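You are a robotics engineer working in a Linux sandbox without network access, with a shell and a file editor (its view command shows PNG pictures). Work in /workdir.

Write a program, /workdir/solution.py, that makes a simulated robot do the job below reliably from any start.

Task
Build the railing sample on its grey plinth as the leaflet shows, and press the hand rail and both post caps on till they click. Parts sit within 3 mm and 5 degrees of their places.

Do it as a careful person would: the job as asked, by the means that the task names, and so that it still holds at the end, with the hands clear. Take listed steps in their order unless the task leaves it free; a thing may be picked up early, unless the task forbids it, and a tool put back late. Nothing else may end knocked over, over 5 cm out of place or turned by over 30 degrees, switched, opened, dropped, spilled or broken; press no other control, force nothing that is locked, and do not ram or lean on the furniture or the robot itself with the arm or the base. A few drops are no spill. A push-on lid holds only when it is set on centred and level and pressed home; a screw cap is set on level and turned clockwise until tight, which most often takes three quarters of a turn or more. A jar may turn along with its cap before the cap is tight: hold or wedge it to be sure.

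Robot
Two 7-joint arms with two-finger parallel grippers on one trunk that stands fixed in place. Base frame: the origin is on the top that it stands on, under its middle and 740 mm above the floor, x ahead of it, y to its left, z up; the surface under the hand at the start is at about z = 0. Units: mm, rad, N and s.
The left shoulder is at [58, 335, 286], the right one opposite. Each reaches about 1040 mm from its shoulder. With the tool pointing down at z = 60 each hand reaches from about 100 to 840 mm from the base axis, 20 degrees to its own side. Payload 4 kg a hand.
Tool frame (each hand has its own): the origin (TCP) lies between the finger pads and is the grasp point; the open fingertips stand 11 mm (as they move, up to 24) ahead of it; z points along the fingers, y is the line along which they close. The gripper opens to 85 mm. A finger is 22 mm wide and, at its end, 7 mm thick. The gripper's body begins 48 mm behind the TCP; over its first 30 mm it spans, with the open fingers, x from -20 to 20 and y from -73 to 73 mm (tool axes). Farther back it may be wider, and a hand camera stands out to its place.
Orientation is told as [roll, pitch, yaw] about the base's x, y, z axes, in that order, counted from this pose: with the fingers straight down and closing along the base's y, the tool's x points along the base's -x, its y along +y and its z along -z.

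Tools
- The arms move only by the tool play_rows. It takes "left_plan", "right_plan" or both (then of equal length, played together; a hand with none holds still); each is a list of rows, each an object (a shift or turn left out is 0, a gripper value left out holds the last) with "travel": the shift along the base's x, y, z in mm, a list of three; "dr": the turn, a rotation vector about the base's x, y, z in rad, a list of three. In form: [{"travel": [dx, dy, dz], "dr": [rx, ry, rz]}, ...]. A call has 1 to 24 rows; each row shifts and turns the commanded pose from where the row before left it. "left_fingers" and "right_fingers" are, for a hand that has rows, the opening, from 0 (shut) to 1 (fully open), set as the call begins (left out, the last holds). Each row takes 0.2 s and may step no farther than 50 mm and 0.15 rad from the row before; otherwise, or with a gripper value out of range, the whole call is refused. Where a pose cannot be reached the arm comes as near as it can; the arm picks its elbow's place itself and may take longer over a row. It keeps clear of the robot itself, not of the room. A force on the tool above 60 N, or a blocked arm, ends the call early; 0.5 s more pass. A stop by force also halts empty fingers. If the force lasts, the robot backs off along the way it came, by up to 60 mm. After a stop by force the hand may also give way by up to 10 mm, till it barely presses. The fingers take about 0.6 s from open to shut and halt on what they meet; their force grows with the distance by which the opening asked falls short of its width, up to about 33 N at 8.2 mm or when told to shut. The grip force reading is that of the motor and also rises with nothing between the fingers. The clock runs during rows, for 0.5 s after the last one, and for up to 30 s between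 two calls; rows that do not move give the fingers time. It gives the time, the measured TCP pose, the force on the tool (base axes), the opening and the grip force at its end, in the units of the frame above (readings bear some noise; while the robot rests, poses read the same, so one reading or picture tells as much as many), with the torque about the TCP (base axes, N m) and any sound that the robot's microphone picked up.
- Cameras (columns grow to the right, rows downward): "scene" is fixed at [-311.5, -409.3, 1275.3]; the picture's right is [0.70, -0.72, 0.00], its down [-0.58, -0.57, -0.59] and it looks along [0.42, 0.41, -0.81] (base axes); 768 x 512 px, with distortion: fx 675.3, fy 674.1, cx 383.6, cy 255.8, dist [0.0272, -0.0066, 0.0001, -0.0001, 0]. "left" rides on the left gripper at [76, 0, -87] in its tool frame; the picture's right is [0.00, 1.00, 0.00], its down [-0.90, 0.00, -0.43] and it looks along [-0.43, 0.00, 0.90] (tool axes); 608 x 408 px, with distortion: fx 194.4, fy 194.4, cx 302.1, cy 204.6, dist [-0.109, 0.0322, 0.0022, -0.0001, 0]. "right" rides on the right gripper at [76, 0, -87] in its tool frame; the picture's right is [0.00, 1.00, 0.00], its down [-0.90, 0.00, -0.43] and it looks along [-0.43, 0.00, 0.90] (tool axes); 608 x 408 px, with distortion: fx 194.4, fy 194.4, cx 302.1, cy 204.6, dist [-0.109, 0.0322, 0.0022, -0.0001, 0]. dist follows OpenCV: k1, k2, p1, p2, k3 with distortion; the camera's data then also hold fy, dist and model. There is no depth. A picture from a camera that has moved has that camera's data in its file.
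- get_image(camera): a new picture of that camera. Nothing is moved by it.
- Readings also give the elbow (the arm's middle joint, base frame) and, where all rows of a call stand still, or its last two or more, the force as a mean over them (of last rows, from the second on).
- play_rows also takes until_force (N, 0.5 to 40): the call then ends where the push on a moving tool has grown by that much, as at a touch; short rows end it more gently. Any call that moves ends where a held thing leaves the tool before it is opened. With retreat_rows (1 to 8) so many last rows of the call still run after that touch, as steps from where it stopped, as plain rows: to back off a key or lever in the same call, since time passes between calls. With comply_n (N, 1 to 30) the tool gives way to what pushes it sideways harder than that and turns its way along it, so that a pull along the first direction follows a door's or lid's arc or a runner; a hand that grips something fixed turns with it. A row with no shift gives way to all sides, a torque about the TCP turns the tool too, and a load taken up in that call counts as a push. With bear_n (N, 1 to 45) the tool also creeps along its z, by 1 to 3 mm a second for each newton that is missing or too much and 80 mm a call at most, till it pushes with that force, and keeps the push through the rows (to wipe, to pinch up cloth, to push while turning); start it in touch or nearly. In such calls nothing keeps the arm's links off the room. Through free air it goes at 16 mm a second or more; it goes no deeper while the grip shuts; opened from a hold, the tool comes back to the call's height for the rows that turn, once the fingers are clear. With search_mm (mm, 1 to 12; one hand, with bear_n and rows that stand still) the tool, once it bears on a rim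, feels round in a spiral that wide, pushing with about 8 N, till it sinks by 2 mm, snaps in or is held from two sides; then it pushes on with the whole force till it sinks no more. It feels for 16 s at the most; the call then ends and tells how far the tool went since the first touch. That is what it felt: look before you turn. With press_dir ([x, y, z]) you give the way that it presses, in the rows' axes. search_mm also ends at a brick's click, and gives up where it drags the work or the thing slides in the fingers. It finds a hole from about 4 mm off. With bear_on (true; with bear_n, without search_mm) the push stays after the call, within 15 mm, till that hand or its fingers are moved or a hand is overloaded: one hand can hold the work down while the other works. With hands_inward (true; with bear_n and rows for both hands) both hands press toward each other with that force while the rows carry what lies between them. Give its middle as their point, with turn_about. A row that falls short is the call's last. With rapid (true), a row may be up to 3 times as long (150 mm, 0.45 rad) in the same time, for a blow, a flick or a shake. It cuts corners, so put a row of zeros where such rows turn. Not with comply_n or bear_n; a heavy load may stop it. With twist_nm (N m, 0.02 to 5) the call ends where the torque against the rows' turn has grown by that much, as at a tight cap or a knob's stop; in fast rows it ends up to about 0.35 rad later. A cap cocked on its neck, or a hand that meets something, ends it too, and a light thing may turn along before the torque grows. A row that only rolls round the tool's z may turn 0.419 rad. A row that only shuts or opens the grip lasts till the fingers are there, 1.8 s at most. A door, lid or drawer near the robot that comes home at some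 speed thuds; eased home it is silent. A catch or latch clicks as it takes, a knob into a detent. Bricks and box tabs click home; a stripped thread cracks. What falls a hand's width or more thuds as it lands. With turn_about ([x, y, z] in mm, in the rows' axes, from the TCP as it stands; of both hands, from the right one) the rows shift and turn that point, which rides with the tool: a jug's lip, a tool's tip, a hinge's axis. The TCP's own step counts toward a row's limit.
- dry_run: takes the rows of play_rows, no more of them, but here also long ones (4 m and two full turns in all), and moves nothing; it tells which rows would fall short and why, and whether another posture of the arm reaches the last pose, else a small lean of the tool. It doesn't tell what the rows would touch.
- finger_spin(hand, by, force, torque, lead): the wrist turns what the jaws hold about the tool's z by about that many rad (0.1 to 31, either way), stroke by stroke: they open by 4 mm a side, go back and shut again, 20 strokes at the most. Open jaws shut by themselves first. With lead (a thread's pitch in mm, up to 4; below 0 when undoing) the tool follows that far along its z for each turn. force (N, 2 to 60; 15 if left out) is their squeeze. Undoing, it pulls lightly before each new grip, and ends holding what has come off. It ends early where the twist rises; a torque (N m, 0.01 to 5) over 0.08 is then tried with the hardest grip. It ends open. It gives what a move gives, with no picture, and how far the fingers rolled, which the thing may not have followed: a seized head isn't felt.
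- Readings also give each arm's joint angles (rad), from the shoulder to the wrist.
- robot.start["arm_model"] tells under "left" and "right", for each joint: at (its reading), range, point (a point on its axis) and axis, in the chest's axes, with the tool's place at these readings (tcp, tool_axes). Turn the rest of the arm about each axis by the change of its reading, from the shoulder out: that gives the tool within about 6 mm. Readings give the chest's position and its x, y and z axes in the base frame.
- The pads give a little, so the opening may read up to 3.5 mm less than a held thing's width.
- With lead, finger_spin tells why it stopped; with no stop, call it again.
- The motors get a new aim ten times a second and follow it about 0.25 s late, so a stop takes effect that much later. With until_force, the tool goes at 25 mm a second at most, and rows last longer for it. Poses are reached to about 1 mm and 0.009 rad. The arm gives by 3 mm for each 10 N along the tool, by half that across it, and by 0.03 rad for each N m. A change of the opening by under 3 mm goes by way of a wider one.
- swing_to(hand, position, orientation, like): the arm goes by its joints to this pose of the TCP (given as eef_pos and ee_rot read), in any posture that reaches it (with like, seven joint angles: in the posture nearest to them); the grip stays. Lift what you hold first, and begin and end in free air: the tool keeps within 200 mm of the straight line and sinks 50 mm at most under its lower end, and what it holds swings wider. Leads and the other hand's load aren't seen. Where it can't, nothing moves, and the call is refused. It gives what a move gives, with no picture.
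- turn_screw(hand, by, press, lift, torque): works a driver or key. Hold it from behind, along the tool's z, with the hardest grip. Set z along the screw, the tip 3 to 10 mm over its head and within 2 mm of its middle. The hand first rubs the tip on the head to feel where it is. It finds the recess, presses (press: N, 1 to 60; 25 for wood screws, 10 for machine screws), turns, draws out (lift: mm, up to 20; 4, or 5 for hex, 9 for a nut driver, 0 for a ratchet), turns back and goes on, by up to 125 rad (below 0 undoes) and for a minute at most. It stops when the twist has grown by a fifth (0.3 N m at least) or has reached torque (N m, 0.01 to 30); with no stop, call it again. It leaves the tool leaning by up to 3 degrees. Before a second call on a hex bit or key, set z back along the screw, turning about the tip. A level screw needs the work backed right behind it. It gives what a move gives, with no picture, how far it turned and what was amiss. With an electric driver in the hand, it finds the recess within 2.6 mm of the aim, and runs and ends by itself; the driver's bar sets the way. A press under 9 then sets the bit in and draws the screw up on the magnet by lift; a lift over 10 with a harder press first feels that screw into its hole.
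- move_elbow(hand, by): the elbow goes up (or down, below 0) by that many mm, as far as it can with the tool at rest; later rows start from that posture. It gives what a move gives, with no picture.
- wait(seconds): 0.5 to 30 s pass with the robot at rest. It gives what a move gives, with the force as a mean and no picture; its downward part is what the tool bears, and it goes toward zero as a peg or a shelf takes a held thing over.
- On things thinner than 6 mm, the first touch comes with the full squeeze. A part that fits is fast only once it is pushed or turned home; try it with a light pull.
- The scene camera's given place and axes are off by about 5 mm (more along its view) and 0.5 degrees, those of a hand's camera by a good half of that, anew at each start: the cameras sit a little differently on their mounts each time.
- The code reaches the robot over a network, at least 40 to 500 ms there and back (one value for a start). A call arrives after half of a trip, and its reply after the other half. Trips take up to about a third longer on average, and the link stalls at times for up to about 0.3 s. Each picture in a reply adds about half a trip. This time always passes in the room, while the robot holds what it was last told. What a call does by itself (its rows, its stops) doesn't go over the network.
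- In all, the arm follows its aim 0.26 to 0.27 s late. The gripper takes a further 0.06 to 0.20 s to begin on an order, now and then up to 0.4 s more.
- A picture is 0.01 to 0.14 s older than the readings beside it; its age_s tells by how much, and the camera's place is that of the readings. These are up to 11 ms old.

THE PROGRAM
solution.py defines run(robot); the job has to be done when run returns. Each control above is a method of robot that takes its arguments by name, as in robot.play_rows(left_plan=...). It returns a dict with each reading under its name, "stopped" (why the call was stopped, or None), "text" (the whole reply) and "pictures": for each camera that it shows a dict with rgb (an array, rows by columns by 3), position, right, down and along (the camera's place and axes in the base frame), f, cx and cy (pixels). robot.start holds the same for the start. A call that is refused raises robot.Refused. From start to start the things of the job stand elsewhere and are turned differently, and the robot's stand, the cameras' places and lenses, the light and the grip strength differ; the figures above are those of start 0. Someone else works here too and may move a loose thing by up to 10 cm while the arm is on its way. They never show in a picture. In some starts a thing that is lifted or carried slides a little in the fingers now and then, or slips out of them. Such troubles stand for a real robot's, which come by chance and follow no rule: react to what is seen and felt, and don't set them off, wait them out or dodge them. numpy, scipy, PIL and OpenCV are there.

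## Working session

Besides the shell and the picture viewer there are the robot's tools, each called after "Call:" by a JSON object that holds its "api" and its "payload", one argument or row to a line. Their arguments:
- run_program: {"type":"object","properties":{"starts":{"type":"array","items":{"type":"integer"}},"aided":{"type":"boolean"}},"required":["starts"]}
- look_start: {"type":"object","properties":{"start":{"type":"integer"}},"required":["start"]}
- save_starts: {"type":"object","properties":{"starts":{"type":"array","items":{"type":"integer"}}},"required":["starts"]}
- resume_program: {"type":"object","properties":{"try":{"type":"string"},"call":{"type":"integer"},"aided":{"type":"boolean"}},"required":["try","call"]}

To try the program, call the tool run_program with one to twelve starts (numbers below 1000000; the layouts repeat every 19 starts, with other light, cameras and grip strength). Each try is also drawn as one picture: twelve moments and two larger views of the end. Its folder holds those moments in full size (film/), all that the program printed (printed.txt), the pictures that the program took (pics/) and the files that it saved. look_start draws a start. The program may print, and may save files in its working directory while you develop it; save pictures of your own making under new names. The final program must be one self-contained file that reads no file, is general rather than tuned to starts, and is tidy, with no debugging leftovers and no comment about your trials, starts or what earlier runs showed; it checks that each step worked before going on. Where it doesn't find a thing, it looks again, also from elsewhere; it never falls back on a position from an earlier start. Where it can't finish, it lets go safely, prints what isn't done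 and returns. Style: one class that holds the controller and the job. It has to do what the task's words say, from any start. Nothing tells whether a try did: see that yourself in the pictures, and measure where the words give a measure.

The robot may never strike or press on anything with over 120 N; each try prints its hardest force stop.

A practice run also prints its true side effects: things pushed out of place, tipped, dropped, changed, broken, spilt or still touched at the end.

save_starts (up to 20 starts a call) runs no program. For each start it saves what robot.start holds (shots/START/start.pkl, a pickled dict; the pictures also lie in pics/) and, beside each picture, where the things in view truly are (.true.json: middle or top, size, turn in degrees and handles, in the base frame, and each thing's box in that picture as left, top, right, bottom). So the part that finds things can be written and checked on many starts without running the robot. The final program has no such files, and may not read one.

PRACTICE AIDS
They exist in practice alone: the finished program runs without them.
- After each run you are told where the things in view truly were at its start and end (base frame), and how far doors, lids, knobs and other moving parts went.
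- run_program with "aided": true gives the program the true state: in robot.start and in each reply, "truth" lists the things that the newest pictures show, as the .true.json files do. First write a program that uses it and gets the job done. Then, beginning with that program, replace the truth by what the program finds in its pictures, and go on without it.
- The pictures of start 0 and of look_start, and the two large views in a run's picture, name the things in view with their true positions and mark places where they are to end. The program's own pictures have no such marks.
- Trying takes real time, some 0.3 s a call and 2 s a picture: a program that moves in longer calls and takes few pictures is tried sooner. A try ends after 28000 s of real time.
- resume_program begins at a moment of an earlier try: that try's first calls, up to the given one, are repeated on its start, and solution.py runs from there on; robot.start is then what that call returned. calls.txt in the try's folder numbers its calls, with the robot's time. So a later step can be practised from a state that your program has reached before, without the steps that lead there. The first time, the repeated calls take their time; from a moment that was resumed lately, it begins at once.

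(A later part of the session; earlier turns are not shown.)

```bash
cd /workdir && cat src/a_head.py src/b_shapes.py src/c_vision.py
```

```text
"""Build the railing sample on its plinth, in the order of the leaflet.

Every part is described by a small edge model.  The hand cameras find the parts by fitting these
models to their pictures; the arms then set them on with guarded, force-checked moves.
Lengths are in mm, angles in rad, forces in N, and poses are 4 x 4 matrices in the base frame.
"""
import collections
import contextlib
import functools
import heapq
import itertools
import math
from types import SimpleNamespace

import cv2
import numpy as np
from scipy import ndimage
from scipy.spatial.transform import Rotation

UP = np.array([0.0, 0.0, 1.0])
DOWN_AXES = np.diag([-1.0, 1.0, -1.0])
CORNERS = np.array(list(itertools.product((-1, 1), repeat=3)))
NO_BOXES = np.zeros((0, 15))
HANDS = ("left", "right")
OPEN = 85.0
CELL = 2.5  # the grid on which the table is searched
MARGIN = 15.0  # the gap that a moving hand keeps to everything else

# The kit's measures: heights over the table for the plinth, over its own foot for a sleeve.
PLINTH_TOP, POST_FOOT, PIN_TOP, STUB_TOP = 28.0, 32.0, 38.0, 125.5
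LOWER_SHELF, UPPER_SHELF, SLEEVE_TOP, RACK_FLOOR = 20.0, 136.0, 190.0, 8.0
POST_X, PIN_X, HOLE_PITCH, RACK_PITCH = 150.0, 55.0, 30.8, 36.0

# How far a pose may be off in a fit: three deviations of shift and three of turn.
ON_TABLE = np.array([20, 20, 0.01, 1e-4, 1e-4, 0.3])
LEANING = np.array([20, 20, 10, 0.2, 0.2, 0.3])


class Trouble(Exception):
    """A step did not go as it should."""


# ---------------------------------------------------------------------------- poses

def unit(v):
    return v / (np.linalg.norm(v, axis=-1, keepdims=True) + 1e-12)


def turn(rotvec):
    return cv2.Rodrigues(np.asarray(rotvec, float))[0]


def turn_between(a, b):
    """The rotation vector, in the outer frame, that turns pose a to pose b."""
    return Rotation.from_matrix(b[:3, :3] @ a[:3, :3].T).as_rotvec()


def pose(place=(0, 0, 0), axes=None, yaw=0.0):
    out = np.eye(4)
    out[:3, :3] = turn(UP * yaw) if axes is None else axes
    out[:3, 3] = place
    return out


def inverse(p):
    return pose(-p[:3, :3].T @ p[:3, 3], p[:3, :3].T)


def apply(p, points):
    return np.asarray(points, float) @ p[:3, :3].T + p[:3, 3]


def nudged(p, shift=(0, 0, 0), rotvec=(0, 0, 0)):
    """The pose shifted, and turned about its own origin, along the outer frame's axes."""
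    return pose(p[:3, 3] + shift, turn(rotvec) @ p[:3, :3])


def raised(p, by):
    return nudged(p, UP * by)


def distance(a, b):
    return math.dist(a[:3, 3], b[:3, 3])


def yaw_of(p):
    return math.atan2(p[1, 0], p[0, 0])


def wrap(angle, period=2 * math.pi):
    return (angle + period / 2) % period - period / 2


# ---------------------------------------------------------------------------- models of the parts

def loft(levels, at=(0, 0), sides=4, hole=False, rings=None, upright=True):
    """Edges of an upright solid, or hole, given by its levels (z, half length, half width).

    An edge is (start, end, normal of one face, normal of the other, whether the surface is smooth there).
    """
    angles = (np.arange(sides) + 0.5) * 2 * math.pi / sides
    corners = np.c_[np.cos(angles), np.sin(angles)] * (math.sqrt(2) if sides == 4 else 1)
    loops = [np.c_[corners * (hx, hy) + at, np.full(sides, z)] for z, hx, hy in levels]
    walls = [unit(np.cross(np.roll(a, -1, 0) - a, b - a)) * (-1 if hole else 1) for a, b in zip(loops, loops[1:])]
    faces = [np.tile(-UP, (sides, 1))] + walls + [np.tile(UP, (sides, 1))]
    edges = [(loops[k][i], loops[k][(i + 1) % sides], faces[k][i], faces[k + 1][i], False)
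             for k in (range(len(loops)) if rings is None else rings) for i in range(sides)]
    if upright and not hole:
        edges += [(loops[k][i], loops[k + 1][i], wall[i - 1], wall[i], sides > 4)
                  for k, wall in enumerate(walls) for i in range(sides)]
    return edges


def slab(z0, z1, hx, hy=None, at=(0, 0)):
    """A box as a row of middle, half sizes and axes."""
    return [at[0], at[1], (z0 + z1) / 2, hx, hx if hy is None else hy, (z1 - z0) / 2, 1, 0, 0, 0, 1, 0, 0, 0, 1]


def placed(boxes, at):
    boxes = np.asarray(boxes, float)
    return np.c_[apply(at, boxes[:, :3]), boxes[:, 3:6], (at[:3, :3] @ boxes[:, 6:].reshape(-1, 3, 3)).reshape(-1, 9)]


def grown(boxes, by):
    return boxes + np.r_[0, 0, 0, by, by, by, np.zeros(9)]


def block(z0, z1, hx, hy=None, **more):
    hy = hx if hy is None else hy
    return loft([(z0, hx, hy), (z1, hx, hy)], **more)


def bore(z0, z1, radius, x=0.0, rings=(1,)):
    return block(z0, z1, radius, at=(x, 0), sides=12, hole=True, rings=rings)


def tube_walls(height, outer, inner):
    mid, half = (outer + inner) / 2, (outer - inner) / 2
    return [slab(0, height, *sizes, at=at) for s in (-1, 1)
            for sizes, at in (((half, outer), (s * mid, 0)), ((outer, half), (0, s * mid)))]


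def make_shape(edges, boxes, spacing, turns):
    """Points along the edges, the boxes that fill the part, and how many turns about z leave it alike."""
    points, tangents, normals, smooth, lengths = [], [], [], [], []
    for a, b, n1, n2, is_smooth in edges:
        length = np.linalg.norm(b - a)
        count = max(1, round(length / spacing))
        trim = min(1.0, length / 4)
        for s in trim + (np.arange(count) + 0.5) / count * (length - 2 * trim):
            points.append(a + (b - a) * s / length)
            tangents.append((b - a) / length)
            normals.append((n1, n2))
            smooth.append(is_smooth)
            lengths.append(length / count)
    boxes = np.array(boxes, float)
    inner = np.vstack([box[:3] + CORNERS / 2 * box[3:6] @ box[6:].reshape(3, 3).T for box in boxes])
    return SimpleNamespace(points=np.array(points), tangents=np.array(tangents), normals=np.array(normals),
                           smooth=np.array(smooth), lengths=np.array(lengths), boxes=boxes, inner=inner, turns=turns)


def plinth_shape():
    edges, boxes = block(0, PLINTH_TOP, 199.4, 49.4), [slab(0, PLINTH_TOP, 199.4, 49.4)]
    for side in (-1, 1):
        post, pin = (side * POST_X, 0), (side * PIN_X, 0)
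        edges += loft([(POST_FOOT, 17.3, 17.3), (119.4, 17.3, 17.3), (STUB_TOP, 13.6, 13.6)], at=post)
        edges += block(PLINTH_TOP, POST_FOOT, 20.8, at=post, upright=False)
        edges += loft([(PLINTH_TOP, 3.5, 3.5), (PIN_TOP - 2, 3.5, 3.5), (PIN_TOP, 1.9, 1.9)], at=pin, sides=12)
        boxes += [slab(PLINTH_TOP, 119.4, 17.3, at=post), slab(119.4, STUB_TOP, 13.6, at=post),
                  slab(PLINTH_TOP, PIN_TOP, 2.4, at=pin)]
    return make_shape(edges, boxes, 6, 2)


def sleeve_shape():
    edges = block(0, SLEEVE_TOP, 21.9) + block(0, SLEEVE_TOP, 18.15, hole=True, rings=(1,))
    boxes = tube_walls(SLEEVE_TOP, 21.9, 18.15)
    for shelf in (LOWER_SHELF, UPPER_SHELF):
        edges += block(shelf - 4, shelf + 12, 7, 18, at=(29, 0), rings=(0,))
        boxes += [slab(shelf - 4, shelf, 7, 18, at=(29, 0))]
        boxes += [slab(shelf, shelf + 12, 7, 1.2, at=(29, side * 16.8)) for side in (-1, 1)]
    return make_shape(edges, boxes, 5, 1)


def rail_shape(height):
    holes = [edge for k in range(-3, 4) for edge in bore(0, height, 7.7, k * HOLE_PITCH)]
    return make_shape(block(0, height, 127, 14) + holes, [slab(0, height, 127, 14)], 6, 2)


def part_shapes():
    card = pose((0, 0, 135), turn((0, -math.pi / 3, 0)))
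    card_edges = [(apply(card, a), apply(card, b), card[:3, :3] @ n1, card[:3, :3] @ n2, False)
                  for a, b, n1, n2, _ in block(-2, 0, 150, 210, rings=(1,), upright=False)]
    return {
        "plinth": plinth_shape(),
        "leaflet": make_shape(card_edges, placed([slab(-160, 0, 150, 210)], card), 12, 1),
        "rack": make_shape(block(0, 30, 128.2, 25.6), [slab(0, 30, 128.2, 25.6)], 6, 2),
        "sleeve": sleeve_shape(),
        "bottom rail": rail_shape(27),
        "top rail": rail_shape(18),
        "hand rail": make_shape(block(14, 21.2, 126, 21) + block(0, 14, 112, 17.5, rings=(0,)),
                                [slab(14, 21.2, 126, 21), slab(0, 14, 112, 17.5)], 6, 2),
        "light": make_shape(block(0, 12, 17.2, rings=(0,)) + block(12, 34, 21.8) + block(34, 41, 12.3),
                            [slab(0, 12, 17.2), slab(12, 34, 21.8), slab(34, 41, 12.3)], 4, 4),
        "cap": make_shape(loft([(0, 26.9, 26.9), (13.5, 26.9, 26.9), (25.5, 4.2, 4.2)]),
                          [slab(0, 13.5, 26.9), slab(13.5, 19.5, 15), slab(19.5, 25.5, 4.2)], 4, 4),
        "skirt": make_shape(block(0, 18, 27.9) + block(0, 18, 22.9, hole=True), tube_walls(18, 27.9, 22.9), 4, 4),
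        "block": make_shape(block(0, 24, 11) + bore(0, 24, 4.3, rings=(0, 1)), [slab(0, 24, 11)], 3, 4),
        "baluster": make_shape(loft([(0, 4.8, 4.8), (3, 6.9, 6.9), (123, 6.9, 6.9), (126, 4.8, 4.8)], sides=16),
                               [slab(0, 124, 6.4, 2.6), slab(0, 124, 2.6, 6.4), slab(0, 126, 4.8)], 6, 12),
    }


SHAPES = part_shapes()


def finger_reach(opening):
    """How far the fingertips stand ahead of the TCP."""
    return math.sqrt(57.5 ** 2 - (opening / 2 - 5.5) ** 2) - 33


def finger_boxes(opening):
    """The fingers and their links in the tool's frame."""
    tip, gap = finger_reach(opening), opening / 2
    boxes = [slab(-95, -46, 20, 62 + 11 * opening / 85)]
    for back, front, thick, wide in ((14, 0, 8, 11), (28, 14, 11, 11), (38, 28, 17, 13), (tip + 46, 38, 31, 19)):
        boxes += [slab(tip - back, tip - front, wide, thick / 2, at=(0, s * (gap + thick / 2))) for s in (-1, 1)]
    return np.array(boxes)


# How many there are of each, and its colour in a picture in which the table reads 100, 100, 100.
KIT = {"plinth": (1, (133, 112, 117)), "leaflet": (1, (195, 166, 176)), "hand rail": (1, (83, 52, 43)),
       "bottom rail": (1, (164, 140, 147)), "top rail": (1, (101, 88, 93)), "rack": (1, (140, 101, 77)),
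       "sleeve": (2, (150, 126, 126)), "light": (2, (123, 100, 89)), "skirt": (2, (172, 150, 160)),
       "cap": (2, (228, 195, 206)), "block": (2, (196, 170, 182)), "baluster": (7, (45, 38, 38))}


def new_thing(kind, at, doubt=ON_TABLE):
    return SimpleNamespace(kind=kind, shape=SHAPES[kind], pose=at, doubt=doubt, doubt_axes=np.eye(3), built=False)


def changed(thing, **changes):
    return SimpleNamespace(**{**vars(thing), **changes})


def boxes_of(things):
    return np.vstack([NO_BOXES] + [placed(thing.shape.boxes, thing.pose) for thing in things])


def joined(things):
    """One thing made of all these, in the frame of the first."""
    frames = [inverse(things[0].pose) @ thing.pose for thing in things]
    parts = [(apply(frame, shape.points), shape.tangents @ frame[:3, :3].T, shape.normals @ frame[:3, :3].T,
              shape.smooth, shape.lengths, placed(shape.boxes, frame), apply(frame, shape.inner))
             for frame, shape in zip(frames, (thing.shape for thing in things))]
    names = ("points", "tangents", "normals", "smooth", "lengths", "boxes", "inner")
    return changed(things[0], shape=SimpleNamespace(**dict(zip(names, map(np.concatenate, zip(*parts))))))


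def corners_of(boxes):
    return boxes[:, None, :3] + CORNERS * boxes[:, None, 3:6] @ boxes[:, 6:].reshape(-1, 3, 3).transpose(0, 2, 1)


def heights_of(boxes):
    """The lowest and the highest point of the boxes."""
    heights = corners_of(boxes)[..., 2]
    return heights.min(), heights.max()


@functools.cache
def symmetries(kind):
    """The changes of a part's frame that leave the part as it is."""
    shape = SHAPES[kind]
    turns = [pose(yaw=k * 2 * math.pi / shape.turns) for k in range(shape.turns)]
    flip = pose(UP * heights_of(shape.boxes)[1], DOWN_AXES)
    return turns + [flip @ each for each in turns if kind in ("skirt", "block", "baluster")]


def resting(kind, axes):
    """The part turned like this, with its lowest point on the table and its middle over the origin."""
    points = SHAPES[kind].points @ axes.T
    return pose(np.r_[-(points.min(0) + points.max(0))[:2] / 2, -points[:, 2].min()], axes)


@functools.cache
def fallen_poses(kind):
    """The other ways than upright in which a part can rest on a flat top."""
    quarter = math.pi / 2
    tilts = {"sleeve": [(quarter, 0), (-quarter, 0), (0, quarter), (0, -quarter)], "baluster": [(0, quarter)],
             "block": [(0, quarter)], "skirt": [(0, quarter)], "light": [(0, quarter), (0, math.pi)],
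             "cap": [(0, quarter), (0, math.pi - 0.49), (0, math.pi)], "bottom rail": [(quarter, 0)],
             "top rail": [(quarter, 0)], "hand rail": [(math.pi, 0)]}
    return [resting(kind, turn((*tilt, 0))) for tilt in tilts.get(kind, [])]


@functools.cache
def leaning_poses(kind):
    """The ways in which a part can lean on something, in steps that move its ends by about a finger's width."""
    step = min(0.35, 32 / np.ptp(SHAPES[kind].points, axis=0).max())
    last = {"sleeve": 2.2, "light": math.pi, "cap": math.pi}.get(kind, 0.7 if "rail" in kind else math.pi / 2)
    axes = [(0, 1, 0), (0, -1, 0), (1, 0, 0), (-1, 0, 0)][:4 if kind == "sleeve" else kind in HOLDS]
    return [resting(kind, turn(np.multiply(axis, tilt))) for axis in axes for tilt in np.arange(step, last, step)]


# How each part is held: the width between the fingers, and how low on the part the fingertips may reach.
HOLDS = {"skirt": (56, 4), "block": (22, 8), "sleeve": (44, 156), "bottom rail": (28, 6), "baluster": (14, 93),
         "top rail": (28, 3), "hand rail": (42, 5), "light": (44, 16), "cap": (54, 2.5)}

# The leaflet's steps: the part, what it is set on, its seats there (x, z, yaw), and the heights over
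# a seat at which it has to find its way into, onto or between something.
STEPS = [("skirt", "plinth", [(-POST_X, PLINTH_TOP, 0), (POST_X, PLINTH_TOP, 0)], (98, 4)),
         ("block", "plinth", [(-PIN_X, PLINTH_TOP, 0), (PIN_X, PLINTH_TOP, 0)], (10,)),
         ("sleeve", "plinth", [(-POST_X, POST_FOOT, 0), (POST_X, POST_FOOT, math.pi)], (94, 14)),
         ("bottom rail", "plinth", [(0, POST_FOOT + LOWER_SHELF, 0)], (12,)),
         ("baluster", "bottom rail", [(k * HOLE_PITCH, 5, 0) for k in range(-3, 4)], (22,)),
         ("top rail", "plinth", [(0, POST_FOOT + UPPER_SHELF, 0)], (54, 15)),
         ("hand rail", "top rail", [(0, 8, 0)], (32, 10)),
         ("light", "sleeve", [(0, SLEEVE_TOP - 12, 0)], (12,)),
         ("cap", "light", [(0, 34, 0)], (7,))]
SNAPPING = ("hand rail", "cap")


def grasp_pose(kind, pitch, offset):
    """The tool's pose in the part's frame, pitched about the line on which the fingers close."""
    width, lowest = HOLDS[kind]
    axes = turn((0, pitch, 0)) @ DOWN_AXES
    tip = np.array([offset + 6 * axes[0, 2], 0, lowest + 11 * abs(math.sin(pitch))])
    return pose(tip - finger_reach(width - 2) * axes[:, 2], axes)


@functools.cache
def grasps_of(kind, upright):
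    """The ways to hold a part, as (cost, grasp); a positive pitch raises the camera's side."""
    styles = [(pitch, 0) for pitch in (0, 0.2, 0.4, 0.6, 0.8)]
    if kind == "skirt":
        styles += [(0.5, 16), (0.6, 12), (0.7, 7)]
    if "rail" in kind:
        styles += [(pitch, offset) for pitch in (0, 0.3) for offset in (-50, -25, 25, 50)]
    elif not upright:
        styles = [(pitch, max(0, 6 * math.sin(pitch) + 11 * abs(math.cos(pitch)) + 2.6 - HOLDS[kind][0] / 2))
                  for pitch in np.arange(0.4, 2.8, 0.195)]
    styles = {(pitch * (6 - side) + abs(offset) / 20, side * pitch, side * offset)
              for pitch, offset in styles for side in (1, -1)}
    return [(cost, pose(yaw=quarter * math.pi / 2) @ grasp_pose(kind, pitch, offset))
            for cost, pitch, offset in sorted(styles) for quarter in range(0, 4, 2 if "rail" in kind else 1)]


def headroom(kind):
    """The gap under a carried part: more than it can slide in the fingers."""
    return max(22, heights_of(SHAPES[kind].boxes)[1] - HOLDS[kind][1] + 3)


def final_seat(kind, host, offset, entries):
    """A part's place, with its ways in as (height, yaw): the bottom rail turns in under the upper brackets."""
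    ways = [[(entries[0] + headroom(kind), 0)]]
    if kind == "bottom rail":
        ways = [[(195, yaw), (24, yaw), (24, 0)] for yaw in (0.4, -0.4)]
    return SimpleNamespace(host=host, offset=offset, pose=host.pose @ offset, entries=entries, ways=ways)


def spare_seat(kind, at):
    """A place on the table for the time being."""
    return SimpleNamespace(host=None, pose=at, ways=[[(headroom(kind), 0)]])


def middle_of(thing):
    return apply(thing.pose, UP * heights_of(thing.shape.boxes)[1] / 2)


def over_seat(seat, height, yaw=0.0):
    return nudged(seat.pose, UP * height, UP * yaw)


def poses_between(poses, step):
    """Poses along the straight lines that join these."""
    out = [poses[0]]
    for a, b in zip(poses, poses[1:]):
        shift, spin = b[:3, 3] - a[:3, 3], turn_between(a, b)
        count = int(max(np.linalg.norm(shift), 150 * np.linalg.norm(spin)) / step) + 1
        out += [nudged(a, shift * k / count, spin * k / count) for k in range(1, count + 1)]
    return out

# ---------------------------------------------------------------------------- fitting models to pictures

def project(view, points):
    """Pixels of base-frame points, the points in the camera's frame, and which are in the picture."""
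    local = (points - view.camera[:3, 3]) @ view.camera[:3, :3]
    flat = local[..., :2] / np.maximum(local[..., 2:], 1.0)
    x, y = flat[..., 0], flat[..., 1]
    r2 = np.minimum(x * x + y * y, 9.0)
    k1, k2, p1, p2, k3 = view.dist
    gain = 1 + r2 * (k1 + r2 * (k2 + r2 * k3))
    bent = np.stack([x * gain + 2 * p1 * x * y + p2 * (r2 + 2 * x * x),
                     y * gain + 2 * p2 * x * y + p1 * (r2 + 2 * y * y)], -1)
    pixels = bent * view.focal + view.centre
    size = np.array(view.image.shape[1::-1])
    inside = (local[..., 2] > 20) & (pixels > 4).all(-1) & (pixels < size - 5).all(-1)
    return pixels, local, inside


def look_up(image, pixels):
    """Interpolated picture values at an array of pixels."""
    shape = pixels.shape[:-1]
    count = int(np.prod(shape))
    grid = np.zeros((count // 1024 + 1, 1024, 2), np.float32)
    grid.reshape(-1, 2)[:count] = pixels.reshape(-1, 2)
    values = cv2.remap(image, grid, None, cv2.INTER_LINEAR, borderMode=cv2.BORDER_REPLICATE)
    return values.reshape((-1,) + image.shape[2:])[:count].reshape(shape + image.shape[2:])


def hidden(eye, points, boxes):
    """Which points lie behind one of the boxes as seen from the eye."""
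    rays = points - eye
    lengths = np.linalg.norm(rays, axis=1)
    rays = rays / lengths[:, None]
    middle = unit(rays.mean(0))
    to_box = boxes[:, :3] - eye
    distance = np.linalg.norm(to_box, axis=1)
    radius = np.linalg.norm(boxes[:, 3:6], axis=1)
    spread = math.acos(min(1.0, (rays @ middle).min())) + np.arcsin(np.minimum(radius / distance, 1))
    near = (np.arccos(np.clip(unit(to_box) @ middle, -1, 1)) < spread) | (distance < radius)
    boxes = boxes[near & (distance - radius < lengths.max())]
    axes = boxes[:, 6:].reshape(-1, 3, 3)
    origin = np.einsum("bi,bij->bj", eye - boxes[:, :3], axes)[:, None]
    rate = 1 / (rays @ axes + 1e-9)
    half = np.maximum(boxes[:, None, 3:6] - 0.15, 0.01) * np.abs(rate)
    enter = (-origin * rate - half).max(-1)
    leave = (-origin * rate + half).min(-1)
    return ((enter < leave) & (leave > 0) & (enter < lengths - 0.8)).any(0)


def visible_edges(view, thing, boxes):
    """The model's edge points that the view should show, with their normals in the picture."""
    shape, axes, eye = thing.shape, thing.pose[:3, :3], view.camera[:3, 3]
    to_eye = unit(apply(inverse(thing.pose), eye) - shape.points)
    facing = np.einsum("nfk,nk->nf", shape.normals, to_eye)
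    outline = facing[:, 0] * facing[:, 1] < 0
    keep = np.flatnonzero(outline | (~shape.smooth & (facing.min(1) > 0)))
    points = apply(thing.pose, shape.points[keep])
    pixels, local, seen = project(view, points)
    if seen.any():
        seen[seen] = ~hidden(eye, points[seen], np.vstack([boxes, view.own_boxes]))
    keep, points, pixels, local = keep[seen], points[seen], pixels[seen], local[seen]
    slopes = np.stack([project(view, points + 0.1 * step)[0] - pixels for step in np.eye(3)], -1) * 10
    along = np.einsum("nij,nj->ni", slopes, shape.tangents[keep] @ axes.T)
    normals = unit(along[:, ::-1] * [1, -1])
    length = np.linalg.norm(along, axis=1) * shape.lengths[keep]
    return SimpleNamespace(index=keep, points=points, pixels=pixels, normals=normals, outline=outline[keep],
                           gradient=np.einsum("ni,nij->nj", normals, slopes),
                           weight=np.minimum(length / 4, 1.0), range=local[:, 2])


def match_edges(view, edges, reach):
    """For each edge point the offset along its normal to the picture's edge, and that edge's strength."""
    steps = np.arange(-reach - 1.5, reach + 1.6, 0.5)
    line = edges.pixels[:, None] + edges.normals[:, None] * steps[:, None]
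    side = edges.normals[:, None, ::-1] * [1.3, -1.3]
    profile = sum(look_up(view.image, line + k * side) for k in (-1, 0, 1)) / 3
    redness = 450 * (profile[..., :1] - profile[..., 1:2]) / (profile.sum(-1, keepdims=True) + 60)  # blind to shadows
    profile = np.concatenate([profile, redness], -1)
    change = np.linalg.norm(profile[:, 3:] - profile[:, :-3], axis=-1) / 1.5
    places = (steps[3:] + steps[:-3]) / 2
    inner = change[:, 1:-1]
    peak = (inner >= change[:, :-2]) & (inner > change[:, 2:])
    merit = peak * np.sqrt(inner) * np.exp(-0.5 * (places[1:-1] / (0.7 * reach)) ** 2)
    best, rows = merit.argmax(1) + 1, np.arange(len(change))
    before, top, after = (change[rows, best + k] for k in (-1, 0, 1))
    fine = 0.25 * (before - after) / np.minimum(before - 2 * top + after, -1e-6)
    return places[best] + np.clip(fine, -0.5, 0.5), top * peak[rows, best - 1]


def edge_weights(edges, offset, strength, reach):
    """Trust in each match: low for faint edges, far ones, and ones that crowd another model edge."""
    across, along = (np.abs(way @ edges.pixels.T - (way * edges.pixels).sum(1, keepdims=True))
                     for way in (edges.normals, edges.normals[:, ::-1] * [1, -1]))
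    rival = (across > 0.7) & (across < 3) & (along < 3) & (np.abs(edges.normals @ edges.normals.T) > 0.9)
    return (edges.weight * np.clip((strength - 1.5) / 8, 0, 1) * np.where(rival.any(1), 0.3, 1.0)
            / (1 + (offset / (0.3 * reach)) ** 2) ** 2)


def refine(things, views, others=(), reaches=(6, 4, 2.5, 2), mounts=None, jitter=(0.3, 0.001)):
    """Fit the things' poses to the views.

    thing.doubt holds the prior's deviations: three of shift and three of turn, along thing.doubt_axes.
    Each view may be off by the jitter.  With mounts, the cameras' seats on the hands are fitted too.
    """
    size = 6 * (len(things) + len(views) + len(HANDS))
    prior = np.zeros((size, size))
    for i, thing in enumerate(things):
        axes = np.kron(np.eye(2), thing.doubt_axes)
        prior[6 * i:6 * i + 6, 6 * i:6 * i + 6] = axes @ np.diag(np.power(thing.doubt, -2.0)) @ axes.T
    seat = (4.0, 0.01) if mounts else (1e-3, 1e-5)
    rest = np.r_[np.tile(np.repeat(jitter, 3), len(views)), np.tile(np.repeat(seat, 3), len(HANDS))]
    prior[6 * len(things):, 6 * len(things):] = np.diag(rest ** -2.0)
    total = np.zeros(size)
    first = [view.camera for view in views]
    for reach in reaches:
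        boxes = boxes_of([*things, *others])
        normal, pull = prior.copy(), -prior @ total
        for j, view in enumerate(views):
            for i, thing in enumerate(things):
                edges = visible_edges(view, thing, boxes)
                if len(edges.points) < 4:
                    continue
                span = max(2.0, reach * min(1.0, 200 / edges.range.mean()))
                offset, strength = match_edges(view, edges, span)
                weight = edge_weights(edges, offset, strength, span) * 2
                grad, axes = edges.gradient, view.camera[:3, :3]
                by_camera = -np.c_[grad @ axes, np.cross(edges.points - view.camera[:3, 3], grad) @ axes]
                rows = np.c_[grad, np.cross(edges.points - thing.pose[:3, 3], grad), by_camera, by_camera]
                slots = [i, len(things) + j, len(things) + len(views) + (view.hand == "right")]
                at = (6 * np.array(slots)[:, None] + np.arange(6)).ravel()
                normal[np.ix_(at, at)] += rows.T @ (rows * weight[:, None])
                pull[at] += rows.T @ (weight * offset)
        step = np.linalg.solve(normal, pull)
        total += step
        for thing, move in zip(things, step.reshape(-1, 6)):
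            thing.pose = nudged(thing.pose, move[:3], move[3:])
        shifts = [pose(move[:3], turn(move[3:])) for move in total.reshape(-1, 6)[len(things):]]
        seats = dict(zip(HANDS, shifts[len(views):]))
        for view, camera, shift in zip(views, first, shifts):
            view.camera = camera @ seats.get(view.hand, np.eye(4)) @ shift
    for view, camera in zip(views, first):
        view.camera = camera @ seats.get(view.hand, np.eye(4))
    for hand in mounts or ():
        mounts[hand] = mounts[hand] @ seats[hand]
    return total.reshape(-1, 6)
```

```bash
cd /workdir && cat src/d_find.py src/e_arm.py
```

```text
# ---------------------------------------------------------------------------- finding things on the table

def camera_pose(picture):
    left, _, right = np.linalg.svd(np.c_[picture["right"], picture["down"], picture["along"]])
    return pose(picture["position"], left @ right)


def table_colour(rgb):
    """The table is the greenest thing in any picture of the work."""
    colours = cv2.blur(rgb, (5, 5))[::3, ::3].reshape(-1, 3).astype(float)
    greenness = colours[:, 1] / (colours[:, 0] + 0.3 * colours[:, 2] + 20)
    return np.median(colours[greenness > np.percentile(greenness, 85)], axis=0)


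def is_table(colours):
    red, green, blue = np.moveaxis(colours, -1, 0) + 1
    return (green > 38) & (green < 170) & (red / green < 1.2 - green / 1000) & (np.abs(blue / green - 0.96) < 0.17)


def table_limits(views):
    """How far the table goes ahead and to the left, where the walls stand."""
    grid = np.mgrid[0:1500:5, -600:1500:5, 0:1].reshape(3, -1).T.astype(float)
    green = []
    for view in views:
        pixels, local, inside = project(view, grid)
        patches = ndimage.label(ndimage.binary_opening(is_table(cv2.blur(view.image, (3, 3))), np.ones((5, 5))))[0]
        mask = ((np.bincount(patches.ravel()) > 600)[patches] & (patches > 0)).astype(np.float32)
        sharp = np.linalg.norm(local, axis=1) < 4 * view.focal[0]
        green.append(grid[inside & sharp & (look_up(mask, pixels) > 0.5)])
    return np.percentile(np.vstack(green)[:, :2], 99.8, axis=0)


def unblocked(view, solid, flat=()):
    """The pixels that show neither the robot, nor one of the solid things, nor an edge of one of the flat ones."""
    height, width = view.image.shape[:2]
    pixels = np.mgrid[2.5:height:6, 2.5:width:6][::-1].transpose(1, 2, 0)
    matrix = np.array([[view.focal[0], 0, view.centre[0]], [0, view.focal[1], view.centre[1]], [0, 0, 1]])
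    rays = cv2.undistortPoints(pixels.reshape(-1, 1, 2), matrix, view.dist)[:, 0]
    far = apply(view.camera, np.c_[rays, np.ones(len(rays))] * 3000)
    boxes = np.vstack([view.own_boxes, grown(boxes_of(solid), 4)])
    blocked = np.concatenate([hidden(view.camera[:3, 3], part, boxes) for part in np.array_split(far, 8)])
    mask = cv2.resize(1 - blocked.reshape(pixels.shape[:2]).astype(np.float32), (width, height)) > 0.9
    mask, boxes = cv2.erode(mask.astype(np.float32), np.ones((5, 5))), boxes_of(flat)
    for thing in flat:
        for pixel in visible_edges(view, thing, boxes).pixels:
            cv2.circle(mask, np.round(pixel).astype(int).tolist(), 3, 0, -1)
    return mask


def search_area(low, high):
    """A grid over the table: its first corner, and its numbers of rows and columns."""
    return (*low, *(4 * np.ceil((np.subtract(high, low)) / (4 * CELL)).astype(int)))


def uncovered(area, boxes):
    """The grid's cells that lie under none of the boxes."""
    mask = np.ones(area[2:], np.uint8)
    for corners in corners_of(boxes)[..., :2]:
        cv2.fillConvexPoly(mask, cv2.convexHull(np.round((corners - area[:2]) / CELL).astype(np.int32)[:, ::-1]), 0)
    return mask > 0


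def plan_view(view, area, z):
    """The picture as it lies on the level plane at height z, and how sharply it shows each cell."""
    x0, y0, rows, columns = area
    coarse = (np.mgrid[0:rows // 4, 0:columns // 4].transpose(1, 2, 0) * 4 + 1.5) * CELL + (x0, y0)
    points = np.dstack([coarse, np.full(coarse.shape[:2], z)])
    pixels, local, inside = project(view, points)
    distance = np.linalg.norm(local, axis=-1)
    sharpness = (view.focal[0] / distance) ** 2 * np.maximum(view.camera[2, 3] - z, 0) / distance
    weight = inside * np.minimum(sharpness, 1) ** 2
    grid = cv2.resize(pixels.astype(np.float32), (columns, rows))
    weight = cv2.resize(cv2.erode(weight.astype(np.float32), np.ones((2, 2))), (columns, rows))
    image, shown = (cv2.remap(picture, grid, None, cv2.INTER_LINEAR) for picture in (view.image, view.open))
    return image, weight * shown


def plan_maps(views, area, z):
    """What the views agree on at height z: edges (cosine and sine of twice their bearing), bare table, black."""
    total, weights = np.zeros((4, *area[2:]), np.float32), 1e-4
    for view in views:
        image, weight = plan_view(view, area, z)
        gx, gy = (cv2.Sobel(image, cv2.CV_32F, dx, 1 - dx, scale=1 / (8 * CELL)) for dx in (0, 1))
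        xx, yy, xy = (cv2.transform(product, np.ones((1, 3))) for product in (gx * gx, gy * gy, gx * gy))
        scale = 1 / (cv2.dilate(xx + yy, np.ones((3, 3))) + 15)
        total += np.array([(xx - yy) * scale, 2 * xy * scale, is_table(image), image[..., 1] < 50]) * weight
        weights = weights + weight
    return np.array([cv2.GaussianBlur(part / weights, (0, 0), 0.7) for part in total])


def evenly(points, count):
    return points[np.unique(np.linspace(0, len(points) - 1, count).astype(int))]


def template(shape, rest):
    """Points on the edges that show from above with their bearings, points in the body, and points round it."""
    points, tangents, boxes = apply(rest, shape.points), shape.tangents @ rest[:3, :3].T, placed(shape.boxes, rest)
    facing = (shape.normals @ rest[:3, :3].T)[..., 2]
    keep = np.where(shape.smooth, facing[:, 0] * facing[:, 1] < 0, facing.max(1) > 0.3) & (np.abs(tangents[:, 2]) < 0.9)
    keep &= ~hidden(UP * 5000, points, boxes)
    edges = np.c_[points, np.arctan2(tangents[:, 1], tangents[:, 0]) + math.pi / 2][keep]
    low = points[points[:, 2] < points[:, 2].min() + 25, :2]
    half, middle = np.ptp(low, axis=0) / 2 + 7, (low.max(0) + low.min(0)) / 2
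    steps = np.linspace(-0.8, 0.8, 5)
    ring = np.array([point for s in steps for e in (-1, 1) for point in ((s, e), (e, s))]) * half + middle
    return evenly(edges, 60), evenly(apply(rest, shape.inner), 21), np.c_[ring, np.zeros(len(ring))]


def likely_places(kind, rest, maps_at, area, free, yaws, count):
    """The places on the table, with a yaw in the given range, that match the plan maps best, as (score, place)."""
    edges, body, ring = template(SHAPES[kind], rest)
    points = np.vstack([edges[:, :3], body, ring])
    levels = np.where(points[:, 2] < 45, np.round(points[:, 2] / 4.5) * 4.5, np.round(points[:, 2] / 9) * 9)
    radius = np.linalg.norm(points[:, :2], axis=1).max()
    pad = int(radius / CELL) + 2
    maps = {z: np.pad(maps_at(z), ((0, 0), (pad, pad), (pad, pad))) for z in set(levels)}
    x0, y0, rows, columns = area
    factors = np.zeros((len(points), 4))
    factors[len(edges):-len(ring), 2:] = np.array([-1, kind == "baluster"]) / len(body)
    factors[-len(ring):, 2] = 0.4 / len(ring)
    best, best_yaw = np.zeros((2, rows, columns), np.float32)
    for yaw in np.linspace(*yaws, int((yaws[1] - yaws[0]) * radius / 5) + 2, endpoint=False):
        bearings = 2 * (edges[:, 3] + yaw)
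        factors[:len(edges), :2] = np.c_[np.cos(bearings), np.sin(bearings)] / len(edges)
        cells = np.round((points @ turn(UP * yaw).T)[:, :2] / CELL).astype(int) + pad
        score = np.zeros((rows, columns), np.float32)
        for n, channel in zip(*np.nonzero(factors)):
            i, j = cells[n]
            cv2.scaleAdd(maps[levels[n]][channel, i:i + rows, j:j + columns], factors[n, channel], score, score)
        best_yaw[score > best] = yaw
        np.maximum(best, score, best)
    best *= free
    peaks = np.argwhere((best == ndimage.maximum_filter(best, 9)) & (best > 0.1))
    peaks = sorted(peaks, key=lambda cell: -best[tuple(cell)])[:count]
    return [(best[i, j], pose((x0 + i * CELL, y0 + j * CELL, 0), yaw=best_yaw[i, j])) for i, j in peaks]


def evidence(thing, views, others):
    """How well the pictures bear a pose out.

    Gives how much of the part could be seen, the share of its edges that are there (support),
    that less the share through which the table shows (presence), and that less a wrong colour (merit).
    """
    boxes = boxes_of([thing, *others])
    inner = apply(thing.pose, thing.shape.inner)
    found, seen, colours, trust = 0.0, 1e-6, [np.zeros((1, 3))], [np.full(1, 1e-9)]
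    for view in views:
        edges = visible_edges(view, thing, boxes)
        if len(edges.points) < 4:
            continue
        offset, strength = match_edges(view, edges, 3)
        weight = edges.weight * np.where(edges.outline, 1, 0.5) * (view.focal[0] / edges.range).clip(0, 1)
        found += weight @ (np.exp(-(offset / 1.3) ** 2) * np.clip(strength / 6 - 0.3, 0, 1))
        seen += weight.sum()
        pixels, local, shown = project(view, inner)
        if shown.any():
            around = np.vstack([boxes[len(thing.shape.boxes):], view.own_boxes])
            shown[shown] = ~hidden(view.camera[:3, 3], inner[shown], around)
            colours.append(look_up(view.image, pixels[shown]))
            trust.append((view.focal[0] / local[shown, 2]).clip(0, 1) ** 2)
    colours, trust = np.vstack(colours), np.concatenate(trust)
    colour = np.average(colours, axis=0, weights=trust) + 1
    red, green, blue = np.log(colour / KIT[thing.kind][1])
    tint = math.hypot((red - green) / 0.07, (blue - green) / 0.09)
    off_colour = math.hypot(green / 0.35, 0 if thing.kind == "baluster" else tint)  # glossy black takes any tint
    presence = found / seen - 0.5 * np.average(is_table(colours), weights=trust)
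    return SimpleNamespace(seen=seen, support=found / seen, presence=presence,
                           merit=presence - 0.15 * max(off_colour - 1.5, 0))


def clutter_boxes(views, area, free):
    """Boxes over all that stands on the free cells, as high as no view shows bare table through it."""
    top, standing = np.zeros(area[2:]), free
    for z, above in ((3, 30), (30, 60), (60, 110), (110, 180), (180, 290)):
        plans = [plan_view(view, area, z) for view in views]
        if z == 3:
            standing = standing & np.any([weight > 0.002 for _, weight in plans], axis=0)
        bare = np.any([ndimage.binary_erosion(is_table(image)) & (weight > 0) for image, weight in plans], axis=0)
        standing = ndimage.binary_opening(standing & ~bare, np.ones((5, 5)))
        top[standing] = above
    boxes = []
    for i, j in itertools.product(range(0, area[2], 24), range(0, area[3], 24)):
        cells = np.argwhere(top[i:i + 24, j:j + 24]) + (i, j)
        if len(cells):
            half, middle = (np.ptp(cells, axis=0) + 1) * CELL / 2, (cells.max(0) + cells.min(0)) * CELL / 2 + area[:2]
            boxes.append(slab(0, top[i:i + 24, j:j + 24].max(), *half, at=middle))
    return np.reshape(boxes, (-1, 15))

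# ---------------------------------------------------------------------------- the robot's shape and reach

UPPER_ARM, FOREARM, WRIST = 420.8, 314.4, 309.5
JOINT_SIGNS = {"left": np.array([-1, 1, 1, 1, 1, 1, 1]), "right": np.array([1, 1, -1, 1, -1, 1, -1])}
FLANGE = np.diag([-1.0, -1.0, 1.0])
HAND_BOXES = np.array([slab(-145, -78, 38, 45), slab(-120, -70, 21, 20, at=(79, 0)),
                       slab(-145, -95, 25, 15, at=(55, 0)), slab(-170, -128, 25, 48, at=(62, 0)),
                       slab(-124, -75, 12, 20, at=(-47, 0)),
                       slab(-220, -140, 42, 46), slab(-WRIST - 45, -220, 42, 46)])


def other_hand(hand):
    return HANDS[hand == "left"]


def hand_boxes(opening):
    return np.vstack([HAND_BOXES, finger_boxes(opening)])


def beam(a, b, radius):
    """A box round the line from a to b."""
    along = unit(np.subtract(b, a))
    across = unit(np.cross(along, UP + [0.001, 0, 0]))
    axes = np.c_[across, np.cross(along, across), along]
    return np.r_[np.add(a, b) / 2, radius, radius, np.linalg.norm(np.subtract(b, a)) / 2, axes.ravel()]


def column(x, y, z0, z1, radius):
    """Three boxes that together fill an upright cylinder."""
    return np.vstack([placed([slab(z0, z1, radius * 0.93, radius * 0.54)], pose((x, y, 0), yaw=yaw))
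                      for yaw in (0, math.pi / 3, -math.pi / 3)])


MAST = np.vstack([column(0, 0, 0, 100, 50), beam((0, 0, 110), (-165, -10, 745), 22),
                  slab(90, 125, 95, 26, at=(-18, 0)), slab(740, 950, 110, at=(-120, 0))])


def arm_angles(shoulder, tool):
    """The joint angles for a tool pose with the elbow at its highest, or None where there is no good posture."""
    x, y, z = tool[:3, 3] - WRIST * tool[:3, 2] - shoulder
    span = math.sqrt(x * x + y * y + z * z)
    if not 251 < span < 728 or math.hypot(x, y) < 120:
        return None
    heading = math.atan2(y, x)
    bend = math.acos((span ** 2 - UPPER_ARM ** 2 - FOREARM ** 2) / (2 * UPPER_ARM * FOREARM))
    lift = math.atan2(math.hypot(x, y), z) - math.atan2(FOREARM * math.sin(bend), UPPER_ARM + FOREARM * math.cos(bend))
    m = (turn((0, 0, heading)) @ turn((0, lift + bend, 0))).T @ tool[:3, :3] @ FLANGE
    angles = np.array([heading, lift, 0, bend, math.atan2(m[1, 2], m[0, 2]), math.acos(min(1.0, max(-1.0, m[2, 2]))),
                       math.atan2(m[2, 1], -m[2, 0])])
    fine = abs(heading) < 2.9 and abs(angles[4]) < 2.4 and 0.1 < angles[5] < 1.95 and abs(angles[6]) < 2.9
    return angles if fine else None


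def strain(angles):
    """How awkward a posture is: near a straight wrist, a straight elbow or a joint's limit."""
    return float(np.maximum([8 * (0.4 - angles[5]), 4 * (0.7 - angles[3]), 6 * (angles[3] - 2.35),
                             4 * (angles[5] - 1.75), abs(angles[4]) - 1.2, 2 * (abs(angles[6]) - 2.6)], 0).sum())


def upright_angles(shoulder, heading, radius, height, roll):
    """The joint angles with the fingers straight down at this bearing, distance and height."""
    place = (shoulder[0] + radius * math.cos(heading), shoulder[1] + radius * math.sin(heading), height)
    return arm_angles(shoulder, pose(place, turn(UP * (heading + math.pi - np.clip(roll, -2.8, 2.8))) @ DOWN_AXES))


def arm_frames(shoulder, angles):
    """The elbow, the wrist and the tool's pose at these joint angles."""
    axes, place, stops = np.eye(3), shoulder, []
    for i, angle in enumerate(angles):
        axes = axes @ turn((0, angle, 0) if i % 2 else (0, 0, angle))
        if i % 2:
            place = place + axes[:, 2] * (UPPER_ARM, FOREARM, WRIST)[i // 2]
            stops.append(place)
    return stops[0], stops[1], pose(place, axes @ FLANGE)


def arm_boxes(shoulder, angles):
    """The upper arm and the forearm, with room for the elbow to wander."""
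    elbow, wrist, _ = arm_frames(shoulder, angles)
    return np.array([beam(shoulder + 0.2 * (elbow - shoulder), elbow + 0.1 * (elbow - shoulder), 58),
                     beam(elbow, wrist + 0.12 * (wrist - elbow), 52)])


def arm_and_hand(shoulder, angles):
    return np.vstack([arm_boxes(shoulder, angles), placed(hand_boxes(OPEN), arm_frames(shoulder, angles)[2])])


def clearance(first, second, enough=30.0):
    """The smallest gap between two sets of boxes, below zero where they overlap, at most `enough`."""
    def extent(boxes):
        return np.einsum("nij,nj->ni", np.abs(boxes[:, 6:].reshape(-1, 3, 3)), boxes[:, 3:6])

    if not len(first) or not len(second):
        return enough
    near = (np.abs(first[:, None, :3] - second[:, :3]) < extent(first)[:, None] + extent(second) + enough).all(-1)
    if not near.any():
        return enough
    i, j = np.nonzero(near)
    a, b = first[i], second[j]
    axes_a, axes_b = a[:, 6:].reshape(-1, 3, 3), b[:, 6:].reshape(-1, 3, 3)
    rows_a, rows_b = axes_a.transpose(0, 2, 1), axes_b.transpose(0, 2, 1)
    crossed = np.cross(rows_a[:, :, None], rows_b[:, None]).reshape(-1, 9, 3)
    crossed = np.where(np.linalg.norm(crossed, axis=-1, keepdims=True) > 1e-3, unit(crossed), rows_a[:, :1])
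    tests = np.concatenate([rows_a, rows_b, crossed], 1)
    gaps = (np.abs(tests @ (b - a)[:, :3, None]) - np.abs(tests @ axes_a) @ a[:, 3:6, None]
            - np.abs(tests @ axes_b) @ b[:, 3:6, None])
    return min(enough, float(gaps.max(1).min()))


# ---------------------------------------------------------------------------- carrying a part low

def relief(boxes, corner, size, underside=False):
    """A map in cells of 5 mm: the highest top of the boxes over each cell, or their lowest underside."""
    out = np.full(size, np.inf if underside else 0, np.float32)
    corners = corners_of(boxes)
    levels = corners[..., 2].min(1) if underside else corners[..., 2].max(1)
    for k in np.argsort(-levels if underside else levels):
        hull = cv2.convexHull(np.round((corners[k, :, 1::-1] - corner[::-1]) / 5 * 16).astype(np.int32))
        cv2.fillConvexPoly(out, hull, float(levels[k]), shift=4)
    return out


def low_track(kind, start, goal, spin, load, obstacles, posture):
    """A part's poses from start to goal, as low as they can be, and over bare table where that is not far round.

    load holds the boxes of hand and part in the part's frame; posture gives the joint angles for a part's pose.
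    """
    line = (goal - start)[:2, 3]
    steps, turns = max(1, round(np.linalg.norm(line) / 25)), math.ceil(abs(spin) / 0.25)
    ahead, aside = line / steps, unit(line[::-1] * [1, -1]) * 25
    corner, span, gap = start[:2, 3] - 2000, 72, headroom(kind)
    tops = cv2.dilate(relief(obstacles[corners_of(obstacles)[..., 2].min(1) < 280], corner, (800, 800)),
                      cv2.getStructuringElement(cv2.MORPH_ELLIPSE, (5, 5)))

    @functools.cache
    def undersides(k):
        frames = [pose(axes=turn(UP * spin * share) @ start[:3, :3])
                  for share in np.clip((k + np.array([-0.5, 0, 0.5])) / max(turns, 1), 0, 1)]
        return [relief(np.vstack([placed(boxes, frame) for frame in frames]), np.full(2, -5 * span),
                       (2 * span + 1,) * 2, underside=True) for boxes in (load, grown(SHAPES[kind].boxes, 20))]

    @functools.cache
    def stop(i, j, k):
        place = start[:2, 3] + i * ahead + j * aside
        row, column = np.round((place - corner) / 5).astype(int)
        below = tops[row - span:row + span + 1, column - span:column + span + 1]
        hand, landing = undersides(k)
        at = pose((*place, (below - hand).max() + gap), turn(UP * spin * k / max(turns, 1)) @ start[:3, :3])
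        return at, posture(at), 1 + at[2, 3] / 50 + 3 * (below[landing < np.inf].max() > 0)

    queue, before, end = [(0.0, 0.0, (0, 0, 0), None)], {}, (steps, 0, turns)
    while queue and end not in before:
        _, spent, node, last = heapq.heappop(queue)
        at, angles, risk = stop(*node)
        if node in before or angles is None or (last and np.abs(angles - stop(*last)[1]).max() > 1):
            continue
        before[node] = last
        for move in itertools.product((-1, 0, 1), (-1, 0, 1), (0, 1)):
            i, j, k = onward = tuple(a + b for a, b in zip(node, move))
            if onward not in before and -4 <= i <= steps + 4 and abs(j) <= 8 and k <= turns:
                there, _, next_risk = stop(*onward)
                cost = spent + 25 * math.hypot(*move) * max(risk, next_risk) + abs(there[2, 3] - at[2, 3])
                heapq.heappush(queue, (cost + 32 * math.dist(onward, end), cost, onward, node))
    if end not in before:
        return None
    chain = [end]
    while before[chain[-1]]:
        chain.append(before[chain[-1]])
    track = [stop(*node)[0] for node in reversed(chain)]
    heights = ndimage.maximum_filter1d([at[2, 3] for at in track], 3)
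    return [start] + [raised(at, height - at[2, 3]) for at, height in zip(track, heights)] + [goal]
```

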